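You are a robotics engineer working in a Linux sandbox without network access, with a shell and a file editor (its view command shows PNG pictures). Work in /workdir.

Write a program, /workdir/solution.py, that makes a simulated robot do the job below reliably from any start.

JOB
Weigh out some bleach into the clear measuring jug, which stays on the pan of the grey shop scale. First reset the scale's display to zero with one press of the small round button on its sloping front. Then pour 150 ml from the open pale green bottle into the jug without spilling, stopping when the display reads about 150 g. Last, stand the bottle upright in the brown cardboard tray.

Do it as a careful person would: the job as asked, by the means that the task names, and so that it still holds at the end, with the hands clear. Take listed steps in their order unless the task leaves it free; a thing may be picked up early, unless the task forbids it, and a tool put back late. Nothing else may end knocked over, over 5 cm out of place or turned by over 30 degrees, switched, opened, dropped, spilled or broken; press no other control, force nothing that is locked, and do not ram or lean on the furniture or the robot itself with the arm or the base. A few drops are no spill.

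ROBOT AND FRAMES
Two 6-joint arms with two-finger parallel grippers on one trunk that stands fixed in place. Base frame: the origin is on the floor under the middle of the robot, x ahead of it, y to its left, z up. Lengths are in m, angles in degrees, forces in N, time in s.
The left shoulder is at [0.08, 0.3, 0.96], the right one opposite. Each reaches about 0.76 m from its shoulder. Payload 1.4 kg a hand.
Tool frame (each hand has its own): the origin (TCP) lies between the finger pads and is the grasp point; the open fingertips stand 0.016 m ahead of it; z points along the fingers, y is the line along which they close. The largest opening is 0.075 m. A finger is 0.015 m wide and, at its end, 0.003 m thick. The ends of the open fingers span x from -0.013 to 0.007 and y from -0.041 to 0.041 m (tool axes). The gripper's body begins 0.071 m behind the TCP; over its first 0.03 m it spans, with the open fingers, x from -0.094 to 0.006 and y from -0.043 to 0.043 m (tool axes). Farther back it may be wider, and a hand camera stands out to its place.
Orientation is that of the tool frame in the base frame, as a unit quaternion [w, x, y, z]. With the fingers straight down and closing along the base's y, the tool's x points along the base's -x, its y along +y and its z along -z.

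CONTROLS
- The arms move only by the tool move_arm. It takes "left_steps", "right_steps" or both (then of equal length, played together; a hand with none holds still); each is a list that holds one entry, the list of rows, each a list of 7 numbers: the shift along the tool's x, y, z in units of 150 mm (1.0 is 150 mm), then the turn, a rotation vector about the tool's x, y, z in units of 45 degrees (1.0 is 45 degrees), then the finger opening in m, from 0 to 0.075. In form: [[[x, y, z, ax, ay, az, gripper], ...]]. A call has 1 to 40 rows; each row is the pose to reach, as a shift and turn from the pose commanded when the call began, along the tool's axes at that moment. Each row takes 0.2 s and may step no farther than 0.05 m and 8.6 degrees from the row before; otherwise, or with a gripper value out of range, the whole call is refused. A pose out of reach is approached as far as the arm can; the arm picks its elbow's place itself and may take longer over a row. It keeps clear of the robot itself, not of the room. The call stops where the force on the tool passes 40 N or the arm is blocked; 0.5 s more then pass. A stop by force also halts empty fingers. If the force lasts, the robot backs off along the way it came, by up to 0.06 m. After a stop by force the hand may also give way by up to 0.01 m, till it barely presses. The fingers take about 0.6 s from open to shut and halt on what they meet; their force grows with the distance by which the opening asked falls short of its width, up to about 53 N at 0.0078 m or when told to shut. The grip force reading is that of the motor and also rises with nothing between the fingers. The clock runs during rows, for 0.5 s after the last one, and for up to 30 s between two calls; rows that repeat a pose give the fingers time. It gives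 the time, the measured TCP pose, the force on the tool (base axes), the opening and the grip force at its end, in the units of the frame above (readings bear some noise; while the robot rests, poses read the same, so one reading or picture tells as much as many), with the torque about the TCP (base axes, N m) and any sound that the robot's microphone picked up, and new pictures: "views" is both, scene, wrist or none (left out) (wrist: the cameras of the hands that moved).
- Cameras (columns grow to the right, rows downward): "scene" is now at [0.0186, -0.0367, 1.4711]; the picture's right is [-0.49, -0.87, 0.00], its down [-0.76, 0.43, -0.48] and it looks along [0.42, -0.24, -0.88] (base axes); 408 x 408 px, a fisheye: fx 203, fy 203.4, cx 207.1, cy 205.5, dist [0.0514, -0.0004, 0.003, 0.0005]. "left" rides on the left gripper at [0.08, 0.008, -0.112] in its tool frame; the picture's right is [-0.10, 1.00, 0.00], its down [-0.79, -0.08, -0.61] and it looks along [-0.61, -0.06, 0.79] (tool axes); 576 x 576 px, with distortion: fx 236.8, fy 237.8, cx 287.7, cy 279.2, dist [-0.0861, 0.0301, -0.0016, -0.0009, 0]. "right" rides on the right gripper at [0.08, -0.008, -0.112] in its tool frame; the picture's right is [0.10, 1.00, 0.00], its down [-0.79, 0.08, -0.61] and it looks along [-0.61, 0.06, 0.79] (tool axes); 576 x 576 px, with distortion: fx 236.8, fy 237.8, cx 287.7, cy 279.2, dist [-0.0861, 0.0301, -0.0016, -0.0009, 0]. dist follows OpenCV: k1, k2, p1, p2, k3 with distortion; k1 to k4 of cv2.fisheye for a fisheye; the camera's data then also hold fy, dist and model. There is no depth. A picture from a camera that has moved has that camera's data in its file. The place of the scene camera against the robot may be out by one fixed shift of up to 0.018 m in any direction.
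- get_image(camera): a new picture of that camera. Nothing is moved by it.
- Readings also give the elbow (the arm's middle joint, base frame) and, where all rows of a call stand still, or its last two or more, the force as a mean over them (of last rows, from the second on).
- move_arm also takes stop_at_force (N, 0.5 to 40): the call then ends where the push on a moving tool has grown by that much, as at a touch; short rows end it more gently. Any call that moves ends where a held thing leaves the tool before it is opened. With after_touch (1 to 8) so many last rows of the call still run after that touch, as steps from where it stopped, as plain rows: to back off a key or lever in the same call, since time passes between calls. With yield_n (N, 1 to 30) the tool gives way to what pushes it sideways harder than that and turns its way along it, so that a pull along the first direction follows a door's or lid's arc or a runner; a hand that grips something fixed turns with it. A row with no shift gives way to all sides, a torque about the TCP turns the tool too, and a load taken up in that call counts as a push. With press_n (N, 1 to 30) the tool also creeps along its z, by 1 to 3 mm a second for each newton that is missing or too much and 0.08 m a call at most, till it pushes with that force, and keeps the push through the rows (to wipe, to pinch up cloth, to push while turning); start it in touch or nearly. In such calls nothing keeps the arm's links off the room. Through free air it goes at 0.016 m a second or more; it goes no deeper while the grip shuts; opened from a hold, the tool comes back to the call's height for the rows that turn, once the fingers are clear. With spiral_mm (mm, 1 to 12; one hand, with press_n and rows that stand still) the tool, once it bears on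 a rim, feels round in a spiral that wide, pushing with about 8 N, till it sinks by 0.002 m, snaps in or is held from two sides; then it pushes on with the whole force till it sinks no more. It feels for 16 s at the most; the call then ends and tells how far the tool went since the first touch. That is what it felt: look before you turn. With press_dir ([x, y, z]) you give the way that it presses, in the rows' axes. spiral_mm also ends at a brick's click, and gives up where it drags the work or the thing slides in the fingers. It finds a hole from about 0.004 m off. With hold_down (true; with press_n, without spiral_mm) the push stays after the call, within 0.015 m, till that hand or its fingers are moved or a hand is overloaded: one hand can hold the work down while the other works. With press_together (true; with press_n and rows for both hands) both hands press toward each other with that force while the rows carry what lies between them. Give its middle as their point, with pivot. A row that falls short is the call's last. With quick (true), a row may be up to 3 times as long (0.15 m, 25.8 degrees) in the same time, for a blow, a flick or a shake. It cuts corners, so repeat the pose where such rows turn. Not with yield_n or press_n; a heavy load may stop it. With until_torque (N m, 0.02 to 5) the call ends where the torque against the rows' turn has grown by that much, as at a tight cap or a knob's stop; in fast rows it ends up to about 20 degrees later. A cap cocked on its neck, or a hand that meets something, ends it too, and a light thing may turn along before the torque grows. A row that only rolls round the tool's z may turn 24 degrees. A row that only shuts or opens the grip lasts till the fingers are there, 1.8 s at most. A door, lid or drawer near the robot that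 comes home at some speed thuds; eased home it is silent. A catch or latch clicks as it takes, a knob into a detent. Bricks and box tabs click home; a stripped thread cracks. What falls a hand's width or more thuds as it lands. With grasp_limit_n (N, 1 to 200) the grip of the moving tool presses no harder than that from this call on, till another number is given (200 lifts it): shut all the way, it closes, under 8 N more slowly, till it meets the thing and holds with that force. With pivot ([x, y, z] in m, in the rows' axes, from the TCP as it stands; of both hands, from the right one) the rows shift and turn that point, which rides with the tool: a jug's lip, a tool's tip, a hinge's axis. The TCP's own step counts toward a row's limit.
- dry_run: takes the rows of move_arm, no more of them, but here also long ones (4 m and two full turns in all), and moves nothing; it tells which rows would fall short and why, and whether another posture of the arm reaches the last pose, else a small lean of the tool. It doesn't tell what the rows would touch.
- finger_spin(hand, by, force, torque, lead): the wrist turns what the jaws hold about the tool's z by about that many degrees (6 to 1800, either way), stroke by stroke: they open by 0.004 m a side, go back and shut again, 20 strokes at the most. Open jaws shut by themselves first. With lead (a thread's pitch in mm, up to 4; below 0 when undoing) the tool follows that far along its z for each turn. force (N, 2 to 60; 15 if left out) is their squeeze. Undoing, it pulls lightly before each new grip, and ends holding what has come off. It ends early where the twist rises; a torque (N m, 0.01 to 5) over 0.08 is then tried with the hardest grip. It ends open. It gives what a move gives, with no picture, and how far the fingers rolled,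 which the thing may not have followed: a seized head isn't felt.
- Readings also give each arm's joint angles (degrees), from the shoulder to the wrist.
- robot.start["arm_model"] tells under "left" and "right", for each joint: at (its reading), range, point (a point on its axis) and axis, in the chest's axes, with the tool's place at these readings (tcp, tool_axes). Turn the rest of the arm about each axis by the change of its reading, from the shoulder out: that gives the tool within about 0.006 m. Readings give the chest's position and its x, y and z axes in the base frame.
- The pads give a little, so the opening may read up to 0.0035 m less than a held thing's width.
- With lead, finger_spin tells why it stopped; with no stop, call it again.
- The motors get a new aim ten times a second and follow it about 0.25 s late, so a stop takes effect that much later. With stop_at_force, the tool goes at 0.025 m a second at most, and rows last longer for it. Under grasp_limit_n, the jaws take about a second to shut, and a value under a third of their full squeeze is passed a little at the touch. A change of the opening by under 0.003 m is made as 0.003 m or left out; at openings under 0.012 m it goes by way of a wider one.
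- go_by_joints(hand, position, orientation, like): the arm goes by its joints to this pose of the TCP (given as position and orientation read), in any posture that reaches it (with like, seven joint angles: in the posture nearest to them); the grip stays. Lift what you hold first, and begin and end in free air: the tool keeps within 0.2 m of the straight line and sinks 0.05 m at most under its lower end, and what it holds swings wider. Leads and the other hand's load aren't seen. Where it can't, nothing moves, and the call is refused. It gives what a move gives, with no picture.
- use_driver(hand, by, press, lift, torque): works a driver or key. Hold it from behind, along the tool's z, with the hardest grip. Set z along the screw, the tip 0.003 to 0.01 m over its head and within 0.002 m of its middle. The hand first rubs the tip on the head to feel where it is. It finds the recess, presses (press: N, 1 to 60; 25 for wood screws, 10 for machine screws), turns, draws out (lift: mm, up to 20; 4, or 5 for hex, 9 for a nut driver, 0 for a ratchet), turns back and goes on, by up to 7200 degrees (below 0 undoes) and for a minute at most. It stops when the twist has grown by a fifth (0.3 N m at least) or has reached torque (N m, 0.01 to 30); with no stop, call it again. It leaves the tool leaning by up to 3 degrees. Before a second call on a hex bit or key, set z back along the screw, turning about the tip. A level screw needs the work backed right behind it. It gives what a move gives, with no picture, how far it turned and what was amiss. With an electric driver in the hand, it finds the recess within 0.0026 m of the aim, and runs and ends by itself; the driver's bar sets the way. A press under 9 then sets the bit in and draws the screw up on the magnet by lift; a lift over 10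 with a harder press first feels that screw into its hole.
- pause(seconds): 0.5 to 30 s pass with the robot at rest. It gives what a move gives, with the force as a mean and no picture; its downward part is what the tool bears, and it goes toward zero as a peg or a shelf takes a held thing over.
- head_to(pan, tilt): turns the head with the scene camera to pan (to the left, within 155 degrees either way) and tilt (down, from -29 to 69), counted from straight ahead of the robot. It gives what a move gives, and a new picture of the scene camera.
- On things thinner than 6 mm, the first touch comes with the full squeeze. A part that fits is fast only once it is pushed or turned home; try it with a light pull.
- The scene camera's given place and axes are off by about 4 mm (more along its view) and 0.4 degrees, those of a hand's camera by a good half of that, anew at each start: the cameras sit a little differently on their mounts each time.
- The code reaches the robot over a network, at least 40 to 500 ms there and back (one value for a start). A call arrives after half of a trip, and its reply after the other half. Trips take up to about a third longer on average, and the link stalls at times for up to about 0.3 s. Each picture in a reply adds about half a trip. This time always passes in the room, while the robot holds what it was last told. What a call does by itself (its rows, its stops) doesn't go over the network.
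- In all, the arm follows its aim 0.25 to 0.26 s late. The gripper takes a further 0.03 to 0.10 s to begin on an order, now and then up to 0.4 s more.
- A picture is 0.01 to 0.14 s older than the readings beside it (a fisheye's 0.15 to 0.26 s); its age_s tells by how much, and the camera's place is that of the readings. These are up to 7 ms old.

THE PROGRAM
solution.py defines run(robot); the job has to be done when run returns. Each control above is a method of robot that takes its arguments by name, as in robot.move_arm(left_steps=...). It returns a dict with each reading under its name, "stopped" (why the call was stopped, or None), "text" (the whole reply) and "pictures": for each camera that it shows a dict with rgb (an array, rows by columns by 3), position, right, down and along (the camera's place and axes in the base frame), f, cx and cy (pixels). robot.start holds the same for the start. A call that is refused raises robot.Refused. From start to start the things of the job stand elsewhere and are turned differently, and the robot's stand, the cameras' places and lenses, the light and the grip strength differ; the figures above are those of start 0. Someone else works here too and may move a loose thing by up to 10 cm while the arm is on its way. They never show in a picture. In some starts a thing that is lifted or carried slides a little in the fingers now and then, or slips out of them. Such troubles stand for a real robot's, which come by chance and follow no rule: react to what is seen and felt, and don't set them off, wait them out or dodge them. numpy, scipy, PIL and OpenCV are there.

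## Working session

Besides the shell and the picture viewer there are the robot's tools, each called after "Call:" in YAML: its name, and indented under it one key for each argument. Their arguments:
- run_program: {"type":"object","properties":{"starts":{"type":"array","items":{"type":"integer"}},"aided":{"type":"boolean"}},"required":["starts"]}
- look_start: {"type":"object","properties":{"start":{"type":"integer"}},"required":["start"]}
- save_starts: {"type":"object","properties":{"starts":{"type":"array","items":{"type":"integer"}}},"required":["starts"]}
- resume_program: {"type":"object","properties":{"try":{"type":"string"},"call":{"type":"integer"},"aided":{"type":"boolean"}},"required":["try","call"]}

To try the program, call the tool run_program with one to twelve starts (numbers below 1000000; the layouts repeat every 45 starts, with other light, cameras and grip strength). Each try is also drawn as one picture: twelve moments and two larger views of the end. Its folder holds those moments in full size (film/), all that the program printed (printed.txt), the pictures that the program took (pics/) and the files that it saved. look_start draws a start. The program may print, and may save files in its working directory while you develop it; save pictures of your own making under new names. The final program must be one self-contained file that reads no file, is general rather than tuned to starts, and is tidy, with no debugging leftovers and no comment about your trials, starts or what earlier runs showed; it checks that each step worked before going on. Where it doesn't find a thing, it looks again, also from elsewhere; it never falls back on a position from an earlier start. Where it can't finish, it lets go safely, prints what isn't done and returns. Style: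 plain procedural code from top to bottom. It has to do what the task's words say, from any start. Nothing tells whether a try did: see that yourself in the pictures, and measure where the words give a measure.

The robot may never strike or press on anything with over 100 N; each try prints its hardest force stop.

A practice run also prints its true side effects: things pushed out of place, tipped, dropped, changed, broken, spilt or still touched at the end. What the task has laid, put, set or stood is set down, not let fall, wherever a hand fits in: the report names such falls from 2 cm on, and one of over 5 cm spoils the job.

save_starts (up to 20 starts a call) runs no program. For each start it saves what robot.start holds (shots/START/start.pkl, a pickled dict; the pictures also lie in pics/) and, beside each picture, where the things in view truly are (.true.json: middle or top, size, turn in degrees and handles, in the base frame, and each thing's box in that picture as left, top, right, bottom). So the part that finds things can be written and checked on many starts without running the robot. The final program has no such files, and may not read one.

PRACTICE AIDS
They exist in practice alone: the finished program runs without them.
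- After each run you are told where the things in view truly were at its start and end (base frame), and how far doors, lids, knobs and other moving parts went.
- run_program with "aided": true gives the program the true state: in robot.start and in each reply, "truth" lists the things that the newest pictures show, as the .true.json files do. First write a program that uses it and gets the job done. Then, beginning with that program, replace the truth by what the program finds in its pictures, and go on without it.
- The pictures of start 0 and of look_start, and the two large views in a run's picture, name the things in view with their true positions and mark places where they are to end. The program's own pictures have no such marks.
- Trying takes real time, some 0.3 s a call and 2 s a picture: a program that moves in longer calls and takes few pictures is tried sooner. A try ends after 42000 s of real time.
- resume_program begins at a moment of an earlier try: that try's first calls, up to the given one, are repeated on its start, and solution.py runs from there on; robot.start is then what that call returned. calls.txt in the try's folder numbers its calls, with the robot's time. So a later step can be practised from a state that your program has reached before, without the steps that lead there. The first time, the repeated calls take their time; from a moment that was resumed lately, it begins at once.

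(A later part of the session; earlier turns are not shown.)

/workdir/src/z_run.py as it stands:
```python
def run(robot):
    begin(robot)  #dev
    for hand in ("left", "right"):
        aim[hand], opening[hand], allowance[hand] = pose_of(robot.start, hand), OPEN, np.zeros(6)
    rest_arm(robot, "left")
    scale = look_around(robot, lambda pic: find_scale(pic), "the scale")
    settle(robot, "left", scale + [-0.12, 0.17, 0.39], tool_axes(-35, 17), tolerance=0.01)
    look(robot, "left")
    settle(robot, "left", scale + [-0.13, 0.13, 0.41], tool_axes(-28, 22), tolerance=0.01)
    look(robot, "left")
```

```bash
cd /workdir && ls -la . src dev tmp runs && cat build.py
```

```text
.:
total 72
drwxr-xr-x  9 agent agent  4096 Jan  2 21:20 .
drwxr-xr-x 22 root  root   4096 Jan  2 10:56 ..
-rw-r--r--  1 agent agent   426 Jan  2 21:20 build.py
drwxr-xr-x  2 agent agent  4096 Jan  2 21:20 dev
drwxr-xr-x  2 agent agent  4096 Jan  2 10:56 pics
drwxr-xr-x 24 agent agent  4096 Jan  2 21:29 runs
drwxr-xr-x 52 agent agent  4096 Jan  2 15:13 shots
-rw-r--r--  1 agent agent 24612 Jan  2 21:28 solution.py
drwxr-xr-x  2 agent agent  4096 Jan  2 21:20 src
drwxr-xr-x  3 agent agent  4096 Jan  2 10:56 start0
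drwxr-xr-x  2 agent agent  4096 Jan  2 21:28 tmp

dev:
total 60
drwxr-xr-x 2 agent agent 4096 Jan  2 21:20 .
drwxr-xr-x 9 agent agent 4096 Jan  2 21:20 ..
-rw-r--r-- 1 agent agent 8180 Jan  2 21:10 base.py
-rw-r--r-- 1 agent agent 1361 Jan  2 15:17 cam.py
-rw-r--r-- 1 agent agent 1352 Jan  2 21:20 devtools.py
-rw-r--r-- 1 agent agent  367 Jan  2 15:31 digs.py
-rw-r--r-- 1 agent agent 1230 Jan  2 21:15 ik.py
-rw-r--r-- 1 agent agent  911 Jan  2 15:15 kin.py
-rw-r--r-- 1 agent agent  589 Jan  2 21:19 lib.py
-rw-r--r-- 1 agent agent 1187 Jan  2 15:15 lib0.py
-rw-r--r-- 1 agent agent  658 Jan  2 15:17 mont.py
-rw-r--r-- 1 agent agent 2020 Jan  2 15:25 motion.py
-rw-r--r-- 1 agent agent 4354 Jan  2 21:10 scene.py

runs:
total 96
drwxr-xr-x 24 agent agent 4096 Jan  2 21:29 .
drwxr-xr-x  9 agent agent 4096 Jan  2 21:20 ..
drwxr-xr-x  3 agent agent 4096 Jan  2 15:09 002_start1
drwxr-xr-x  4 agent agent 4096 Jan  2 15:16 005_start2
drwxr-xr-x  4 agent agent 4096 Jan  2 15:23 006_start2
drwxr-xr-x  4 agent agent 4096 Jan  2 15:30 007_start2
drwxr-xr-x  4 agent agent 4096 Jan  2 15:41 008_start2
drwxr-xr-x  4 agent agent 4096 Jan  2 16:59 009_start2
drwxr-xr-x  4 agent agent 4096 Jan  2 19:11 010_start2
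drwxr-xr-x  4 agent agent 4096 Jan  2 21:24 011_start2
drwxr-xr-x  4 agent agent 4096 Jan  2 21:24 011_start20
drwxr-xr-x  4 agent agent 4096 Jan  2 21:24 011_start33
drwxr-xr-x  4 agent agent 4096 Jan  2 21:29 012_start0
drwxr-xr-x  4 agent agent 4096 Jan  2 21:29 012_start1
drwxr-xr-x  4 agent agent 4096 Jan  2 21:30 012_start10
drwxr-xr-x  4 agent agent 4096 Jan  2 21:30 012_start14
drwxr-xr-x  4 agent agent 4096 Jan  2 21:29 012_start17
drwxr-xr-x  4 agent agent 4096 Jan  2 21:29 012_start18
drwxr-xr-x  4 agent agent 4096 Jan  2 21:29 012_start21
drwxr-xr-x  4 agent agent 4096 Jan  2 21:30 012_start3
drwxr-xr-x  4 agent agent 4096 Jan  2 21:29 012_start32
drwxr-xr-x  4 agent agent 4096 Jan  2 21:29 012_start34
drwxr-xr-x  4 agent agent 4096 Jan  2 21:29 012_start5
drwxr-xr-x  4 agent agent 4096 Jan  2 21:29 012_start8

src:
total 44
drwxr-xr-x 2 agent agent 4096 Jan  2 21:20 .
drwxr-xr-x 9 agent agent 4096 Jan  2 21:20 ..
-rw-r--r-- 1 agent agent 3977 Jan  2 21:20 a_head.py
-rw-r--r-- 1 agent agent 5298 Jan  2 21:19 b_pictures.py
-rw-r--r-- 1 agent agent 5091 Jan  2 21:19 c_things.py
-rw-r--r-- 1 agent agent 2923 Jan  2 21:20 e_motion.py
-rw-r--r-- 1 agent agent 5468 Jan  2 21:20 f_steps.py
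-rw-r--r-- 1 agent agent  503 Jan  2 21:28 z_run.py

tmp:
total 15452
drwxr-xr-x 2 agent agent    4096 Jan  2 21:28 .
drwxr-xr-x 9 agent agent    4096 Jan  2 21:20 ..
-rw-r--r-- 1 agent agent 2984401 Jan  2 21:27 a.png
-rw-r--r-- 1 agent agent 2110818 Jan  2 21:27 b.png
-rw-r--r-- 1 agent agent 2618005 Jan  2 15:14 m0.png
-rw-r--r-- 1 agent agent 2743434 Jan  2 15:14 m1.png
-rw-r--r-- 1 agent agent 2544104 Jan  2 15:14 m2.png
-rw-r--r-- 1 agent agent 2751468 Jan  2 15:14 m3.png
-rw-r--r-- 1 agent agent     948 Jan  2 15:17 t1.py
-rw-r--r-- 1 agent agent    1120 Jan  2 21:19 t10.py
-rw-r--r-- 1 agent agent    1642 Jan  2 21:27 t11.py
-rw-r--r-- 1 agent agent    1561 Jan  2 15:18 t2.py
-rw-r--r-- 1 agent agent    1227 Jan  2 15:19 t3.py
-rw-r--r-- 1 agent agent     462 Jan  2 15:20 t4.py
-rw-r--r-- 1 agent agent     799 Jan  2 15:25 t5.py
-rw-r--r-- 1 agent agent     833 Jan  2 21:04 t6.py
-rw-r--r-- 1 agent agent     991 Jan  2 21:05 t7.py
-rw-r--r-- 1 agent agent    1629 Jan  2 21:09 t8.py
-rw-r--r-- 1 agent agent    1450 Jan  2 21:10 t9.py
-rw-r--r-- 1 agent agent    1310 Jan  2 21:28 z_run_011.py
import glob,sys
final='final' in sys.argv
text=''
for f in sorted(glob.glob('/workdir/src/*.py')):
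    if f.endswith('z_run.py') and not final: text+=open('/workdir/dev/devtools.py').read()
    text+=open(f).read()
if final: text=''.join(l for l in text.splitlines(True) if not l.rstrip().endswith('#dev'))
open('/workdir/solution.py','w').write(text)
compile(text,'solution.py','exec'); print(len(text.splitlines()),'lines')
```

```bash
cd /workdir && cat src/a_head.py src/b_pictures.py
```

```text
"""Zero the shop scale, weigh 150 g of bleach into the jug and stand the bottle in the tray.

The right hand presses the button, pours and puts the bottle away. The left hand brings the bottle within
the right hand's reach, and then holds its camera where it sees the display, the jug and the bottle.
"""
import cv2
import numpy as np
from scipy.ndimage import map_coordinates
from scipy.optimize import least_squares
from scipy.spatial.transform import Rotation

AHEAD, LEFT, UP = np.eye(3)

# The bottle: heights above its foot, and its radius at these heights.
BOTTLE_H = np.array([0, 4, 10, 18, 80, 88, 95, 100, 105, 111, 117, 123, 130, 140, 150,
                     158, 165, 172, 178, 184, 186, 201]) / 1000
BOTTLE_R = np.array([27, 30.5, 33, 34.5, 34.8, 34.6, 33.6, 31.9, 29.7, 28, 29.2, 31.4, 33.1, 33.7, 32.9,
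                     31.2, 28.3, 24, 19, 13, 12, 11.8]) / 1000
WAIST, MOUTH, LABEL = 0.111, 0.201, (0.0225, 0.0795)

# The scale's parts, from the point on the counter under its middle.
COUNTER = 0.82
DIGITS = np.array([0.13, 0.0, 0.384])
PAN = np.array([[0.138, 0.158, 0.102], [-0.093, 0.158, 0.102], [-0.093, -0.158, 0.102], [0.138, -0.158, 0.102]])
BUTTON, BUTTON_SLOPE, BUTTON_RADIUS = np.array([-0.144, -0.06, 0.066]), 30.7, 0.009
JUG_RIM = np.array([-0.015, 0.0, 0.25])
TRAY_HALF, TRAY_HEIGHT = np.array([0.15, 0.10]), 0.06

# The robot: each arm's upright axis and resting pose, and places in the tool frame.
ARM_BASE = {"left": np.array([0.06, 0.3, 0.0]), "right": np.array([0.06, -0.3, 0.0])}
REST = {"left": ([0.33, 0.45, 1.08], 30, 35), "right": ([0.36, -0.2, 1.06], 18, 35)}
FINGERTIP, ROLL_AXIS = np.array([-0.002, 0.0, 0.016]), np.array([-0.044, 0.0, 0.0])
OPEN, GRASP_PITCH = 0.075, 15

# Per hand: the commanded pose, the commanded opening, and the shift and turn that make up for the soft joints.
aim, opening, allowance = {}, {}, {}


# Geometry

def unit(v):
    return v / np.linalg.norm(v, axis=-1, keepdims=True)


def across(axis):
    """Two unit vectors square to the axis and to each other."""
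    first = unit(np.cross(axis, np.eye(3)[np.argmin(np.abs(axis))]))
    return first, np.cross(axis, first)


def turn(degrees):
    """The matrix of a rotation vector."""
    return Rotation.from_rotvec(degrees, degrees=True).as_matrix()


def turn_of(matrix):
    """The rotation vector of a matrix."""
    return Rotation.from_matrix(matrix).as_rotvec(degrees=True)


def tool_axes(azimuth, pitch, roll=0.0):
    """Tool axes for fingers that point toward the azimuth and by pitch below the level."""
    return Rotation.from_euler("ZYZ", [azimuth, 90 + pitch, roll], degrees=True).as_matrix()


def bearing(hand, point):
    """Azimuth and level distance of a point from an arm's upright axis."""
    x, y, _ = point - ARM_BASE[hand]
    return np.degrees(np.arctan2(y, x)), np.hypot(x, y)


def grid(*spans):
    return np.stack(np.meshgrid(*spans, indexing="ij"), -1).reshape(-1, len(spans))


def border(corners, count):
    """Points along a level outline whose corners run anticlockwise, with its outward normals."""
    sides = np.roll(corners, -1, axis=0) - corners
    parts = np.linspace(0.06, 0.94, count)[:, None]
    return (corners[:, None] + parts * sides[:, None]).reshape(-1, 3), np.repeat(unit(np.cross(sides, UP)), count, 0)


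def circle(radius, angles):
    """Points on a level circle, with its outward normals."""
    outward = np.c_[np.cos(angles), np.sin(angles), np.zeros(len(angles))]
    return radius * outward, outward


def silhouette(eye, heights, radii, slopes):
    """Points and outward normals where the sides of an upright turned shape are seen edge on."""
    spread = np.arccos(np.clip((radii - slopes * (heights - eye[2])) / np.hypot(*eye[:2]), -1, 1))
    heights, radii, slopes = (np.tile(v, 2)[:, None] for v in (heights, radii, slopes))
    points, outward = circle(radii, np.arctan2(eye[1], eye[0]) + np.r_[spread, -spread])
    return points + heights * UP, unit(outward - slopes * UP)


# Pictures

def camera_axes(pic):
    return np.array([pic["right"], pic["down"], pic["along"]], float)


def project(pic, points):
    x, y, z = np.moveaxis((points - np.asarray(pic["position"])) @ camera_axes(pic).T, -1, 0)
    k = pic["dist"]
    if pic["model"] == "fisheye":
        r = np.maximum(np.hypot(x, y), 1e-9)
        angle = np.arctan2(r, z)
        gain = angle * np.polyval([k[3], k[2], k[1], k[0], 1], angle * angle) / r
        u, v = x * gain, y * gain
    else:
        a, b = x / np.maximum(z, 1e-3), y / np.maximum(z, 1e-3)
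        r2 = a * a + b * b
        gain = np.polyval([k[4], k[1], k[0], 1], r2)
        u = a * gain + 2 * k[2] * a * b + k[3] * (r2 + 2 * a * a)
        v = b * gain + k[2] * (r2 + 2 * b * b) + 2 * k[3] * a * b
    return np.stack([pic["cx"] + pic["f"] * u, pic["cy"] + pic["fy"] * v], -1) - 0.5


def ray(pic, pixel):
    matrix = np.array([[pic["f"], 0, pic["cx"]], [0, pic["fy"], pic["cy"]], [0, 0, 1]])
    undistort = cv2.fisheye.undistortPoints if pic["model"] == "fisheye" else cv2.undistortPoints
    flat = undistort(np.reshape(pixel, (1, 1, 2)) + 0.5, matrix, np.array(pic["dist"], float))
    return unit(np.append(flat, 1) @ camera_axes(pic))


def sample(image, pixels):
    return map_coordinates(image, [pixels[..., 1], pixels[..., 0]], order=1, mode="nearest")


def balanced(pic, blur=0.6):
    """The picture with its colour cast taken out, so that the room is grey."""
    rgb = cv2.GaussianBlur(pic["rgb"].astype(np.float32), (0, 0), blur)
    lit = rgb[::4, ::4][rgb[::4, ::4].mean(2) > 35]
    return rgb / np.median(lit / lit.mean(1, keepdims=True), axis=0)


def greenness(pic, blur=0.6):
    rgb = balanced(pic, blur)
    return (rgb[..., 1] - 0.5 * (rgb[..., 0] + rgb[..., 2])) / (rgb.mean(2) + 20)


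def brownness(pic):
    rgb = balanced(pic)
    return np.clip(((rgb[..., 0] - rgb[..., 2]) / (rgb.mean(2) + 20) - 0.15) / 0.2, 0, 1)


def darkness(pic, blur=0.6):
    return -np.log(cv2.GaussianBlur(pic["rgb"].astype(np.float32).mean(2), (0, 0), blur) + 15)


def edge_drops(pic, image, points, normals, band):
    """How much the image falls from band pixels inside of a model's edge to band pixels outside of it."""
    pixels = project(pic, points)
    outward = band * edge_normals(pic, points, normals)
    return sample(image, pixels - outward) - sample(image, pixels + outward)


def edge_normals(pic, points, normals):
    return unit(project(pic, points + 0.001 * normals) - project(pic, points))


def best_shift(pic, image, contrast, points, normals, shifts, step):
    """The shift that lays an outline best on the edges of a bright patch of the image, and how well, from 0 to 1."""
    band = max(1.0, step * pic["f"] / np.linalg.norm(points.mean(0) - pic["position"]))
    soft = cv2.GaussianBlur(image, (0, 0), 0.4 * band)
    score = np.tanh(edge_drops(pic, soft, points + shifts[:, None], normals, band) / contrast).mean(1)
    return shifts[np.argmax(score)], score.max()


def fit_shape(pic, image, contrast, shape, origin, axes, search, step, lean):
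    """Fit a shape that is brighter in the image than its surroundings, up to search metres from a guess.

    shape(eye) gives its edge points and their outward normals in its own frame. lean is how far, in degrees, it
    is likely to be turned from the guess. Gives its origin, its axes and the share of its edges that were seen.
    """
    eye = np.asarray(pic["position"])

    def edges_at(change):
        place, turned = origin + change[:3], turn(change[3:]) @ axes
        points, normals = shape((eye - place) @ turned)
        return place + points @ turned.T, normals @ turned.T

    span, sight = np.arange(-search, search + 1e-6, step), unit(origin - eye)
    shifts = grid(np.linspace(-search, search, 9), span, span) @ np.array([sight, *across(sight)])
    change = np.r_[best_shift(pic, image, 2 * contrast, *edges_at(np.zeros(6)), shifts, step)[0], 0, 0, 0]
    pixel = np.linalg.norm(origin + change[:3] - eye) / pic["f"]
    ruler = np.linspace(-1, 1, 33)
    for reach in np.maximum(np.array([3, 2, 1.25, 0.75]) * step / pixel, 2.0):
        points, normals = edges_at(change)
        outward = edge_normals(pic, points, normals)[:, None]
        lines = project(pic, points)[:, None] + reach * ruler[:, None] * outward
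        drop = sample(image, lines - 1.5 * outward) - sample(image, lines + 1.5 * outward)
        best = np.argmax(drop * (1 - 0.25 * ruler ** 2), axis=1)[:, None]
        peak = np.take_along_axis(drop, best, 1)
        weight = np.clip(drop - 0.7 * peak, 1e-9, None) * (reach * np.abs(ruler - ruler[best]) < 2.5)
        found = (lines * weight[..., None]).sum(1) / weight.sum(1, keepdims=True)
        seen = (peak[:, 0] > contrast) & np.all((found > 2) & (found < len(image) - 3), axis=1)

        def misfit(change):
            gaps = ((project(pic, edges_at(change)[0]) - found) * outward[:, 0]).sum(1)
            return np.r_[gaps * seen, change[:3] / 0.1, change[3:] / lean]

        fit = least_squares(misfit, change, loss="cauchy", f_scale=max(0.7, reach / 4),
                            x_scale=[0.01] * 3 + [5] * 3, max_nfev=12)
        change = fit.x
    share = np.mean(seen & (np.abs(fit.fun[:-6]) < 0.6 + 0.0007 / pixel))
    return origin + change[:3], turn(change[3:]) @ axes, share
```

```bash
cd /workdir && cat src/c_things.py
```

```text
# The things of the job

def find_scale(pic):
    """The point on the counter under the scale's middle, from its glowing digits and its pan's edges, or None."""
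    rgb = balanced(pic, 1.0)
    glow = (rgb[..., 1] - np.maximum(rgb[..., 0], rgb[..., 2])) * (cv2.erode(rgb[..., 1], np.ones((15, 15))) < 45)
    glow *= greenness(pic, 2.0) > 0.24
    pooled = cv2.GaussianBlur(glow, (0, 0), 5)
    if pooled.max() < 4:
        return None
    _, labels = cv2.connectedComponents((pooled > 0.25 * pooled.max()).astype(np.uint8))
    rows, columns = np.nonzero(labels == labels.flat[np.argmax(pooled)])
    digits = np.average(np.c_[columns, rows], axis=0, weights=np.clip(glow[rows, columns], 1e-3, None))
    places = pic["position"] + np.arange(0.55, 1.15, 0.003)[:, None] * ray(pic, digits) - DIGITS
    places = places[np.abs(places[:, 2] - COUNTER) < 0.04]
    if not len(places):
        return None
    places = (places[:, None] + grid([0.0], np.linspace(-0.006, 0.006, 5), [-0.003, 0, 0.003])).reshape(-1, 3)
    points, normals = border(PAN, 14)
    drops = edge_drops(pic, darkness(pic, 0.7), places[:, None] + points, normals, 1.0)
    score = np.abs(np.tanh(drops / 0.15).reshape(len(places), 4, -1).mean(2)) @ [1, 2, 1, 1] / 5
    print("scale", places[np.argmax(score)], score.max())  #dev
    return places[np.argmax(score)] if score.max() > 0.5 else None


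def find_button(pic, guess, search):
    """The middle of the dark round button, or None."""
    rim = circle(BUTTON_RADIUS, np.radians(np.arange(0, 360, 15)))
    middle, _, share = fit_shape(pic, darkness(pic), 0.12, lambda eye: rim, guess, turn(-BUTTON_SLOPE * LEFT),
                                 search, 0.0012, 1.0)
    print("button", middle, round(share, 2))  #dev
    return middle if share > 0.65 else None


def bottle_edges(eye):
    """The borders of the bottle's green parts, measured from its waist."""
    heights = np.r_[0.008, 0.013, 0.018, np.arange(0.085, 0.182, 0.004), 0.191, 0.196]
    below, radii, above = (np.interp(heights + off, BOTTLE_H, BOTTLE_R) for off in (-0.002, 0, 0.002))
    parts = [silhouette(eye, heights - WAIST, radii, (above - below) / 0.004)]
    level = eye[2] + WAIST
    for height, radius, far, sign in ((MOUTH, 0.0112, level > MOUTH, 1), (0.001, 0.0285, level < 0, -1),
                                      (LABEL[0], 0.0348, False, 1), (LABEL[1], 0.0348, False, -1)):
        ring = circle(radius, np.arctan2(eye[1], eye[0]) + np.pi * far + np.linspace(-0.9, 0.9, 7))[0]
        parts.append((ring + (height - WAIST) * UP, np.tile(sign * UP, (7, 1))))
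    return np.vstack([part[0] for part in parts]), np.vstack([part[1] for part in parts])


def fit_bottle(pic, waist, axes, search=0.04, lean=5.0):
    """The bottle's waist and axes in a hand camera's picture, and the share of its outline that was seen."""
    return fit_shape(pic, np.clip(greenness(pic), 0, 0.14), 0.045, bottle_edges, waist, axes, search, 0.004, lean)


def counter_map(scale, step):
    """Points on the counter's top, in rows along x and columns along y."""
    xs, ys = np.arange(-0.26, 0.34, step), np.arange(-0.8, 0.5, step)
    return scale + grid(xs, ys, [0.0]).reshape(len(xs), len(ys), 3)


def find_standing_bottle(pic, scale):
    """The waist of the bottle that stands on the counter in a scene picture, or None."""
    green = np.clip(greenness(pic), 0, 0.14)
    feet = counter_map(scale, 0.01).reshape(-1, 3)
    weights = {0.03: -2, 0.1: 1, 0.12: 1, 0.14: 1, 0.16: 1, 0.18: 1, 0.195: 1, 0.25: -3}
    score = sum(weight * sample(green, project(pic, feet + height * UP)) for height, weight in weights.items())
    score[np.linalg.norm(project(pic, feet + 0.15 * UP) - project(pic, scale + DIGITS), axis=1) < 25] = 0
    waist = feet[np.argmax(score)] + WAIST * UP
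    points, normals = bottle_edges(pic["position"] - waist)
    span = np.arange(-0.05, 0.051, 0.002)
    shift, match = best_shift(pic, green, 0.09, waist + points, normals, grid(span, span, [0.0]), 0.005)
    print("bottle in scene", waist + shift, round(match, 2))  #dev
    return waist + shift if match > 0.35 else None


def find_tray(pic, scale):
    """The tray's middle on the counter and its axes, the first along its length, or None."""
    step = 0.005
    ground, brown = counter_map(scale, step), brownness(pic)
    covered = np.minimum(sample(brown, project(pic, ground)), sample(brown, project(pic, ground + TRAY_HEIGHT * UP)))
    span = np.arange(-42, 43) * step
    best, tray = 0.6, None
    for azimuth in range(0, 180, 3):
        axes = turn(azimuth * UP)
        outside = (np.abs((grid(span, span, [0.0]) @ axes)[:, :2]) - TRAY_HALF).max(1).reshape(len(span), -1)
        inside = np.clip(0.5 - outside / step, 0, 1)
        kernel = (inside - (1 - inside) * (outside < 0.03)) / inside.sum()
        score = cv2.filter2D(covered, -1, kernel, borderType=cv2.BORDER_CONSTANT)
        if score.max() > best:
            best, tray = score.max(), (ground.reshape(-1, 3)[np.argmax(score)], axes)
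    print("tray", tray and (tray[0], turn_of(tray[1])[2]), round(best, 2))  #dev
    return tray
```

```bash
cd /workdir && cat src/e_motion.py src/f_steps.py
```

```text
# Moving the arms

def pose_of(reply, hand):
    w, x, y, z = reply[hand + "_orientation"]
    return np.array(reply[hand + "_position"], float), Rotation.from_quat([x, y, z, w]).as_matrix()


def command(robot, hand, position, axes, speed=0.16, spin=35.0, rest=0, views="none"):
    """Ease the commanded pose to a new one, at a top speed in m/s and a top spin in degrees/s."""
    start, start_axes = aim[hand]
    shift, rotation = (position - start) @ start_axes, turn_of(start_axes.T @ axes)
    seconds = 1.5 * max(np.linalg.norm(shift) / speed, np.linalg.norm(rotation) / spin)
    count = int(np.clip(np.ceil(seconds / 0.2), 1, 40 - rest))
    parts = np.minimum(np.arange(1, count + rest + 1) / count, 1)
    rows = np.outer(parts ** 2 * (3 - 2 * parts), np.r_[shift / 0.15, rotation / 45]).tolist()
    reply = robot.move_arm(**{hand + "_steps": [[row + [opening[hand]] for row in rows]]}, views=views)
    trace(reply, hand, position, axes)  #dev
    trouble = reply["stopped"] or next((key for key in reply if "out of reach" in key), None)
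    if trouble:
        aim[hand], allowance[hand] = pose_of(reply, hand), np.zeros(6)
        raise RuntimeError(f"the {hand} arm stopped: {trouble}")
    aim[hand] = position, axes
    return reply


def go(robot, hand, position, axes, **options):
    """Move to a pose with the hand's present allowance."""
    return command(robot, hand, position + allowance[hand][:3], turn(allowance[hand][3:]) @ axes, **options)


def shortfall(reply, hand, position, axes):
    reached, reached_axes = pose_of(reply, hand)
    return np.r_[position - reached, turn_of(axes @ reached_axes.T)]


def settle(robot, hand, position, axes, tolerance=0.005, **options):
    """Move to a pose, and correct the allowance till the readings agree with that pose."""
    reply = go(robot, hand, position, axes, **options)
    for _ in range(3):
        short = shortfall(reply, hand, position, axes)
        if np.linalg.norm(short[:3]) < tolerance and np.linalg.norm(short[3:]) < 1.5:
            break
        allowance[hand] = allowance[hand] + 0.9 * short
        reply = go(robot, hand, position, axes, speed=0.05)
    return reply


def set_fingers(robot, hand, width):
    opening[hand] = width
    return command(robot, hand, *aim[hand], rest=4)


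def rest_arm(robot, hand):
    position, azimuth, pitch = REST[hand]
    allowance[hand] = np.zeros(6)
    go(robot, hand, np.array(position), tool_axes(azimuth, pitch))


def look(robot, camera):
    return robot.get_image(camera=camera)["pictures"][camera]


def look_around(robot, find, name):
    """Find a thing with the scene camera, turning the head where the first look fails."""
    for pan, tilt in ((0, 45), (15, 38), (-20, 50), (0, 30)):
        found = find(robot.head_to(pan=pan, tilt=tilt)["pictures"]["scene"])
        if found is not None:
            return found
    raise RuntimeError(f"{name} is not to be seen")


# Zeroing the scale

def watch_scale(robot, scale):
    """Hold the left hand's camera where it sees the display and the jug."""
    settle(robot, "left", scale + [-0.12, 0.17, 0.38], tool_axes(-36, 18), tolerance=0.01)


def press_button(robot, scale):
    """Bring the right hand's shut fingertips onto the button and press till it clicks."""
    axes = tool_axes(15, 52)
    way, button = axes[:, 2], scale + BUTTON
    opening["right"] = 0.0

    def hand_at(gap):
        return button - gap * way - axes @ FINGERTIP

    for aside in (0.0, -0.04, 0.04):
        settle(robot, "right", hand_at(0.07) + aside * LEFT, axes)
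        found = find_button(look(robot, "right"), button, 0.04)
        if found is not None:
            break
    else:
        raise RuntimeError("the scale's button is not to be seen")
    for gap in (0.035, 0.018):
        button = button if found is None else found
        settle(robot, "right", hand_at(gap), axes, tolerance=0.003, speed=0.08)
        found = find_button(look(robot, "right"), button, 0.012)
    button = button if found is None else found
    for gap in np.arange(0.009, -0.04, -0.003):
        reply = go(robot, "right", hand_at(gap), axes)
        if any("click" in str(value) for key, value in reply.items() if key != "text"):
            break
        short = shortfall(reply, "right", hand_at(gap), axes)[:3]
        if gap > 0:
            allowance["right"][:3] += 0.7 * (short - (short @ way) * way)
    note("button error", button - scale - BUTTON, "gap", gap)  #dev
    look(robot, "right")  #dev
    go(robot, "right", hand_at(0.07), axes, speed=0.1)
    opening["right"] = OPEN
    rest_arm(robot, "right")


# Taking the bottle and setting it down

def take_bottle(robot, hand, waist):
    """Close in on the bottle under the hand's camera, grip its waist and lift it.

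    Gives the pose in which it was gripped, or None, with the hand drawn back, where it was not there or not held.
    """
    azimuth, distance = bearing(hand, waist)
    pitch = np.interp(distance, [0.71, 0.75], [GRASP_PITCH, 8])
    forward, upright = turn(azimuth * UP) @ AHEAD, np.eye(3)
    standoff = waist - 0.14 * forward + 0.045 * UP, tool_axes(azimuth, 24)
    settle(robot, hand, *standoff, tolerance=0.01)
    for gap, search, needed in ((0.09, 0.04, 0.6), (0.06, 0.012, 0.6), (0.0, 0.008, 0.5)):
        waist, fitted, share = fit_bottle(look(robot, hand), waist, upright, search)
        note("bottle", waist, fitted[:, 2], round(share, 2))  #dev
        if share < needed:
            go(robot, hand, *standoff)
            return None
        if gap:
            upright = turn(np.degrees(np.cross(UP, fitted[:, 2])))
        axes = upright @ tool_axes(azimuth, pitch)
        settle(robot, hand, waist - gap * upright @ forward, axes, speed=0.08)
    look(robot, hand)  #dev
    reply = set_fingers(robot, hand, 0.0)
    gripped = pose_of(reply, hand)
    allowance[hand] = allowance[hand] + np.r_[0.025 * UP, -4 * axes[:, 1]]
    reply = settle(robot, hand, gripped[0] + 0.025 * UP, axes, tolerance=0.008, speed=0.05)
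    look(robot, hand)  #dev
    return gripped[0], axes


def set_down(robot, hand, position, axes):
    """Lower the held bottle till it stands, with the hand near this position, let go and draw back."""
    settle(robot, hand, position + 0.03 * UP, axes, tolerance=0.008, speed=0.1)
    loaded, height = allowance[hand], aim[hand][0][2]
    load = 1.0
    for _ in range(20):
        height -= 0.008
        allowance[hand] = load * loaded
        allowance[hand][2] = height - position[2]
        reached = pose_of(go(robot, hand, position, axes, speed=0.05), hand)[0]
        load = np.clip((height - reached[2]) / max(loaded[2], 0.015), 0, 1)
        if reached[2] - height > 0.013:
            break
    else:
        raise RuntimeError("the bottle finds nothing to stand on")
    allowance[hand] = np.zeros(6)
    go(robot, hand, reached - 0.004 * UP, axes, speed=0.05)
    set_fingers(robot, hand, OPEN)
    look(robot, hand)  #dev
    backward = -unit(axes[:, 2] * [1, 1, 0])
    go(robot, hand, reached + 0.06 * backward + 0.005 * UP, axes, speed=0.07)
    go(robot, hand, reached + 0.13 * backward + 0.05 * UP, axes @ turn(10 * LEFT))
    waist, fitted, share = fit_bottle(look(robot, hand), reached, np.eye(3))
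    note("stands", waist, fitted[:, 2], round(share, 2))  #dev
    return share > 0.6


def fetch_bottle(robot, scale):
    """Get the bottle into the right hand. Where that can't reach, the left hand first stands it nearer."""
    for _ in range(6):
        rest_arm(robot, "left")
        waist = look_around(robot, lambda pic: find_standing_bottle(pic, scale), "the standing bottle")
        if waist[0] < scale[0] - 0.115 and bearing("right", waist)[1] < 0.735:
            gripped = take_bottle(robot, "right", waist)
            if gripped is not None:
                return gripped
            rest_arm(robot, "right")
        else:
            gripped = take_bottle(robot, "left", waist)
            if gripped is not None:
                position, axes = gripped
                spot = np.r_[scale[:2] + [-0.145, 0.217], position[2]]
                go(robot, "left", position + [-0.01, max(0, spot[1] + 0.015 - position[1]), 0.03], axes, speed=0.1)
                swing = turn((bearing("left", spot)[0] - bearing("left", position)[0]) * UP)
                set_down(robot, "left", spot, swing @ axes)
    raise RuntimeError("the bottle could not be taken")
```

```bash
cd /workdir && cat tmp/z_run_011.py; echo ------; cat src/z_run.py; echo -----; cat dev/devtools.py; echo -----; cat dev/lib.py; echo ----; cat dev/mont.py; echo ----; cat dev/ik.py
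```

```text
def run(robot):
    begin(robot)  #dev
    for hand in ("left", "right"):
        aim[hand], opening[hand], allowance[hand] = pose_of(robot.start, hand), OPEN, np.zeros(6)
    rest_arm(robot, "left")
    scale = look_around(robot, lambda pic: find_scale(pic), "the scale")
    watch_scale(robot, scale)
    look(robot, "left")
    press_button(robot, scale)
    look(robot, "left")
    position, axes = fetch_bottle(robot, scale)
    tray = look_around(robot, lambda pic: find_tray(pic, scale), "the tray")
    go(robot, "right", position + [-0.03, 0, 0.12], axes, speed=0.1)
    go(robot, "right", scale + [-0.21, -0.02, 0.28], tool_axes(25, 12), speed=0.12)
    rim = scale + JUG_RIM
    azimuth = bearing("right", rim)[0] - 5
    side = turn(azimuth * UP) @ LEFT
    forward = turn(azimuth * UP) @ AHEAD
    go(robot, "right", rim - 0.1 * forward - 0.17 * side + 0.05 * UP, tool_axes(azimuth, 8), speed=0.12)
    watch_scale(robot, scale)
    look(robot, "left")
    axes = tool_axes(azimuth, 2, -45)
    settle(robot, "right", rim - 0.15 * side + 0.1 * UP - axes @ ROLL_AXIS, axes, speed=0.1, spin=20)
    look(robot, "left")
    settle(robot, "right", rim + 0.01 * forward - 0.055 * side + 0.1 * UP - axes @ ROLL_AXIS, axes, speed=0.06)
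    look(robot, "left"); look(robot, "scene"); look(robot, "right")
------
def run(robot):
    begin(robot)  #dev
    for hand in ("left", "right"):
        aim[hand], opening[hand], allowance[hand] = pose_of(robot.start, hand), OPEN, np.zeros(6)
    rest_arm(robot, "left")
    scale = look_around(robot, lambda pic: find_scale(pic), "the scale")
    settle(robot, "left", scale + [-0.12, 0.17, 0.39], tool_axes(-35, 17), tolerance=0.01)
    look(robot, "left")
    settle(robot, "left", scale + [-0.13, 0.13, 0.41], tool_axes(-28, 22), tolerance=0.01)
    look(robot, "left")
-----
import json as _json
np.set_printoptions(precision=4, suppress=True, linewidth=200)
_seen = {}
_calls = [0]
def note(*a):
    print(*a)
def _truth(reply):
    for t in reply.get("truth") or []:
        if "centre" not in t: continue
        state = np.r_[t["centre"], t.get("tilt", 0) / 1000]
        if t["name"] not in _seen or np.abs(state - _seen[t["name"]]).max() > 0.0025:
            _seen[t["name"]] = state
            print("   TRUTH", t["name"], t["centre"], "tilt", t.get("tilt"), "yaw", t.get("yaw"))
def begin(robot):
    _truth(robot.start)
    for name in ("move_arm", "get_image", "head_to", "pause"):
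        def wrap(f):
            def g(**k):
                r = f(**k); _calls[0] += 1; _truth(r); return r
            return g
        try: setattr(robot, name, wrap(getattr(robot, name)))
        except Exception as e: print("nowrap", e)
def trace(reply, hand, position, axes):
    p, R = pose_of(reply, hand)
    extra = [(k, v) for k, v in reply.items() if "sound" in k or "hear" in k or "reach" in k]
    print(_calls[0], hand[0], "t", reply["time"], "p", p.round(3), "lag", ((p - position) * 1000).round(0), turn_of(R @ axes.T).round(1),
          "al", (allowance[hand] * [1000, 1000, 1000, 1, 1, 1]).round(0), "F", np.round(reply[hand + "_wrist_force"]), "w", reply[hand + "_width"], reply["stopped"] or "", extra or "")


-----
import glob,sys,json,numpy as np,cv2
np.set_printoptions(precision=4,suppress=True,linewidth=200)
exec(''.join(open(f).read() for f in sorted(glob.glob('/workdir/src/[a-d]_*.py'))))
def load(path):
    d=json.load(open(path[:-4]+'.json')); d={k:(np.array(v) if isinstance(v,list) else v) for k,v in d.items()}
    d['rgb']=cv2.imread(path)[:,:,::-1].copy(); return d
def truth(s):
    T={}
    for f in glob.glob(f'/workdir/shots/{s%45}/pics/*.true.json'):
        for t in json.load(open(f))['things']: T[t['name']]=t
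    sc=np.array(T['shop scale']['centre']); sc[2]=.82
    return sc,T
----
import sys,cv2,numpy as np
# usage: mont.py out cols scale files...  (wrist pictures are turned upright)
out,cols,sc=sys.argv[1],int(sys.argv[2]),float(sys.argv[3]); ims=[]
for f in sys.argv[4:]:
    im=cv2.imread(f)
    if f.endswith(('left.png','right.png')): im=im[::-1,::-1].copy()
    s=int(576*sc); im=cv2.resize(im,(s,s),interpolation=cv2.INTER_CUBIC if s>im.shape[0] else cv2.INTER_AREA)
    cv2.putText(im,f.split('/')[-1][:-4]+' '+(f.split('/')[1] if f.count('/')>1 else ''),(3,14),0,.45,(0,255,255),1); ims.append(im)
while len(ims)%cols: ims.append(ims[0]*0)
cv2.imwrite(out,np.vstack([np.hstack(ims[i:i+cols]) for i in range(0,len(ims),cols)]))
----
import numpy as np,pickle,sys
sys.path.insert(0,'/workdir/dev')
from kin import fk
from scipy.optimize import least_squares
from scipy.spatial.transform import Rotation
D=pickle.load(open('/workdir/shots/0/start.pkl','rb'))
def tool_axes(azimuth, pitch, roll=0.0):
    return Rotation.from_euler("ZYZ", [azimuth, 90 + pitch, roll], degrees=True).as_matrix()
def ik(h,p,R,q0=None):
    m=D['arm_model'][h]; rg=np.array(m['range'],float); idx=[0,1,3,4,5,6]
    q=np.array(m['at'],float) if q0 is None else q0.copy()
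    def f(x):
        qq=q.copy(); qq[idx]=x; pp,RR,_,_=fk(m,qq)
        return np.r_[(pp+[0,0,.96]-p)*1000,np.degrees(Rotation.from_matrix(RR@R.T).as_rotvec())*3]
    x0=np.clip(q[idx],rg[idx,0]+.01,rg[idx,1]-.01)
    r=least_squares(f,x0,bounds=(rg[idx,0],rg[idx,1])); q[idx]=r.x
    return q,np.linalg.norm(r.fun)
if __name__=='__main__':
    np.set_printoptions(precision=1,suppress=True,linewidth=200)
    print(D['arm_model']['left']['range'],D['arm_model']['right']['range'])
    for x in (.28,.3,.33,.35,.38,.42,.5,.6,.7,.77,.8,.82):
        for pitch,z in ((15,.931),(20,.97),(30,1.0)):
            q,e=ik('left',np.array([x,.3,z]),tool_axes(0,pitch)); print(x,pitch,q,round(e,1),end=' | ')
        print()
```

```bash
cd /workdir && ls runs/012_start1/pics runs/011_start2/pics && python3 dev/mont.py tmp/a.png 4 0.8 $(for s in 0 1 3 5 8 10 14 17 18 21 32 34; do ls runs/012_start$s/pics/*_left.png | sed -n 2p; done); for s in 0 1; do ls runs/012_start$s/pics/*_left.png; done
```

```text
runs/011_start2/pics:
000_left.json
000_left.png
000_right.json
000_right.png
000_scene.json
000_scene.png
002_scene.json
002_scene.png
004_left.json
004_left.png
007_right.json
007_right.png
010_right.json
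010_right.png
014_right.json
014_right.png
022_right.json
022_right.png
026_left.json
026_left.png
029_scene.json
029_scene.png
031_left.json
031_left.png
035_left.json
035_left.png
037_left.json
037_left.png
039_left.json
039_left.png
045_left.json
045_left.png
066_left.json
066_left.png
069_left.json
069_left.png
072_scene.json
072_scene.png
074_right.json
074_right.png
078_right.json
078_right.png
080_right.json
080_right.png
082_right.json
082_right.png
088_right.json
088_right.png
089_scene.json
089_scene.png
096_left.json
096_left.png
102_left.json
102_left.png
106_left.json
106_left.png
107_scene.json
107_scene.png
108_right.json
108_right.png

runs/012_start1/pics:
000_left.json
000_left.png
000_right.json
000_right.png
000_scene.json
000_scene.png
002_scene.json
002_scene.png
005_left.json
005_left.png
007_left.json
007_left.png
runs/012_start0/pics/000_left.png
runs/012_start0/pics/005_left.png
runs/012_start1/pics/000_left.png
runs/012_start1/pics/005_left.png
runs/012_start1/pics/007_left.png
```

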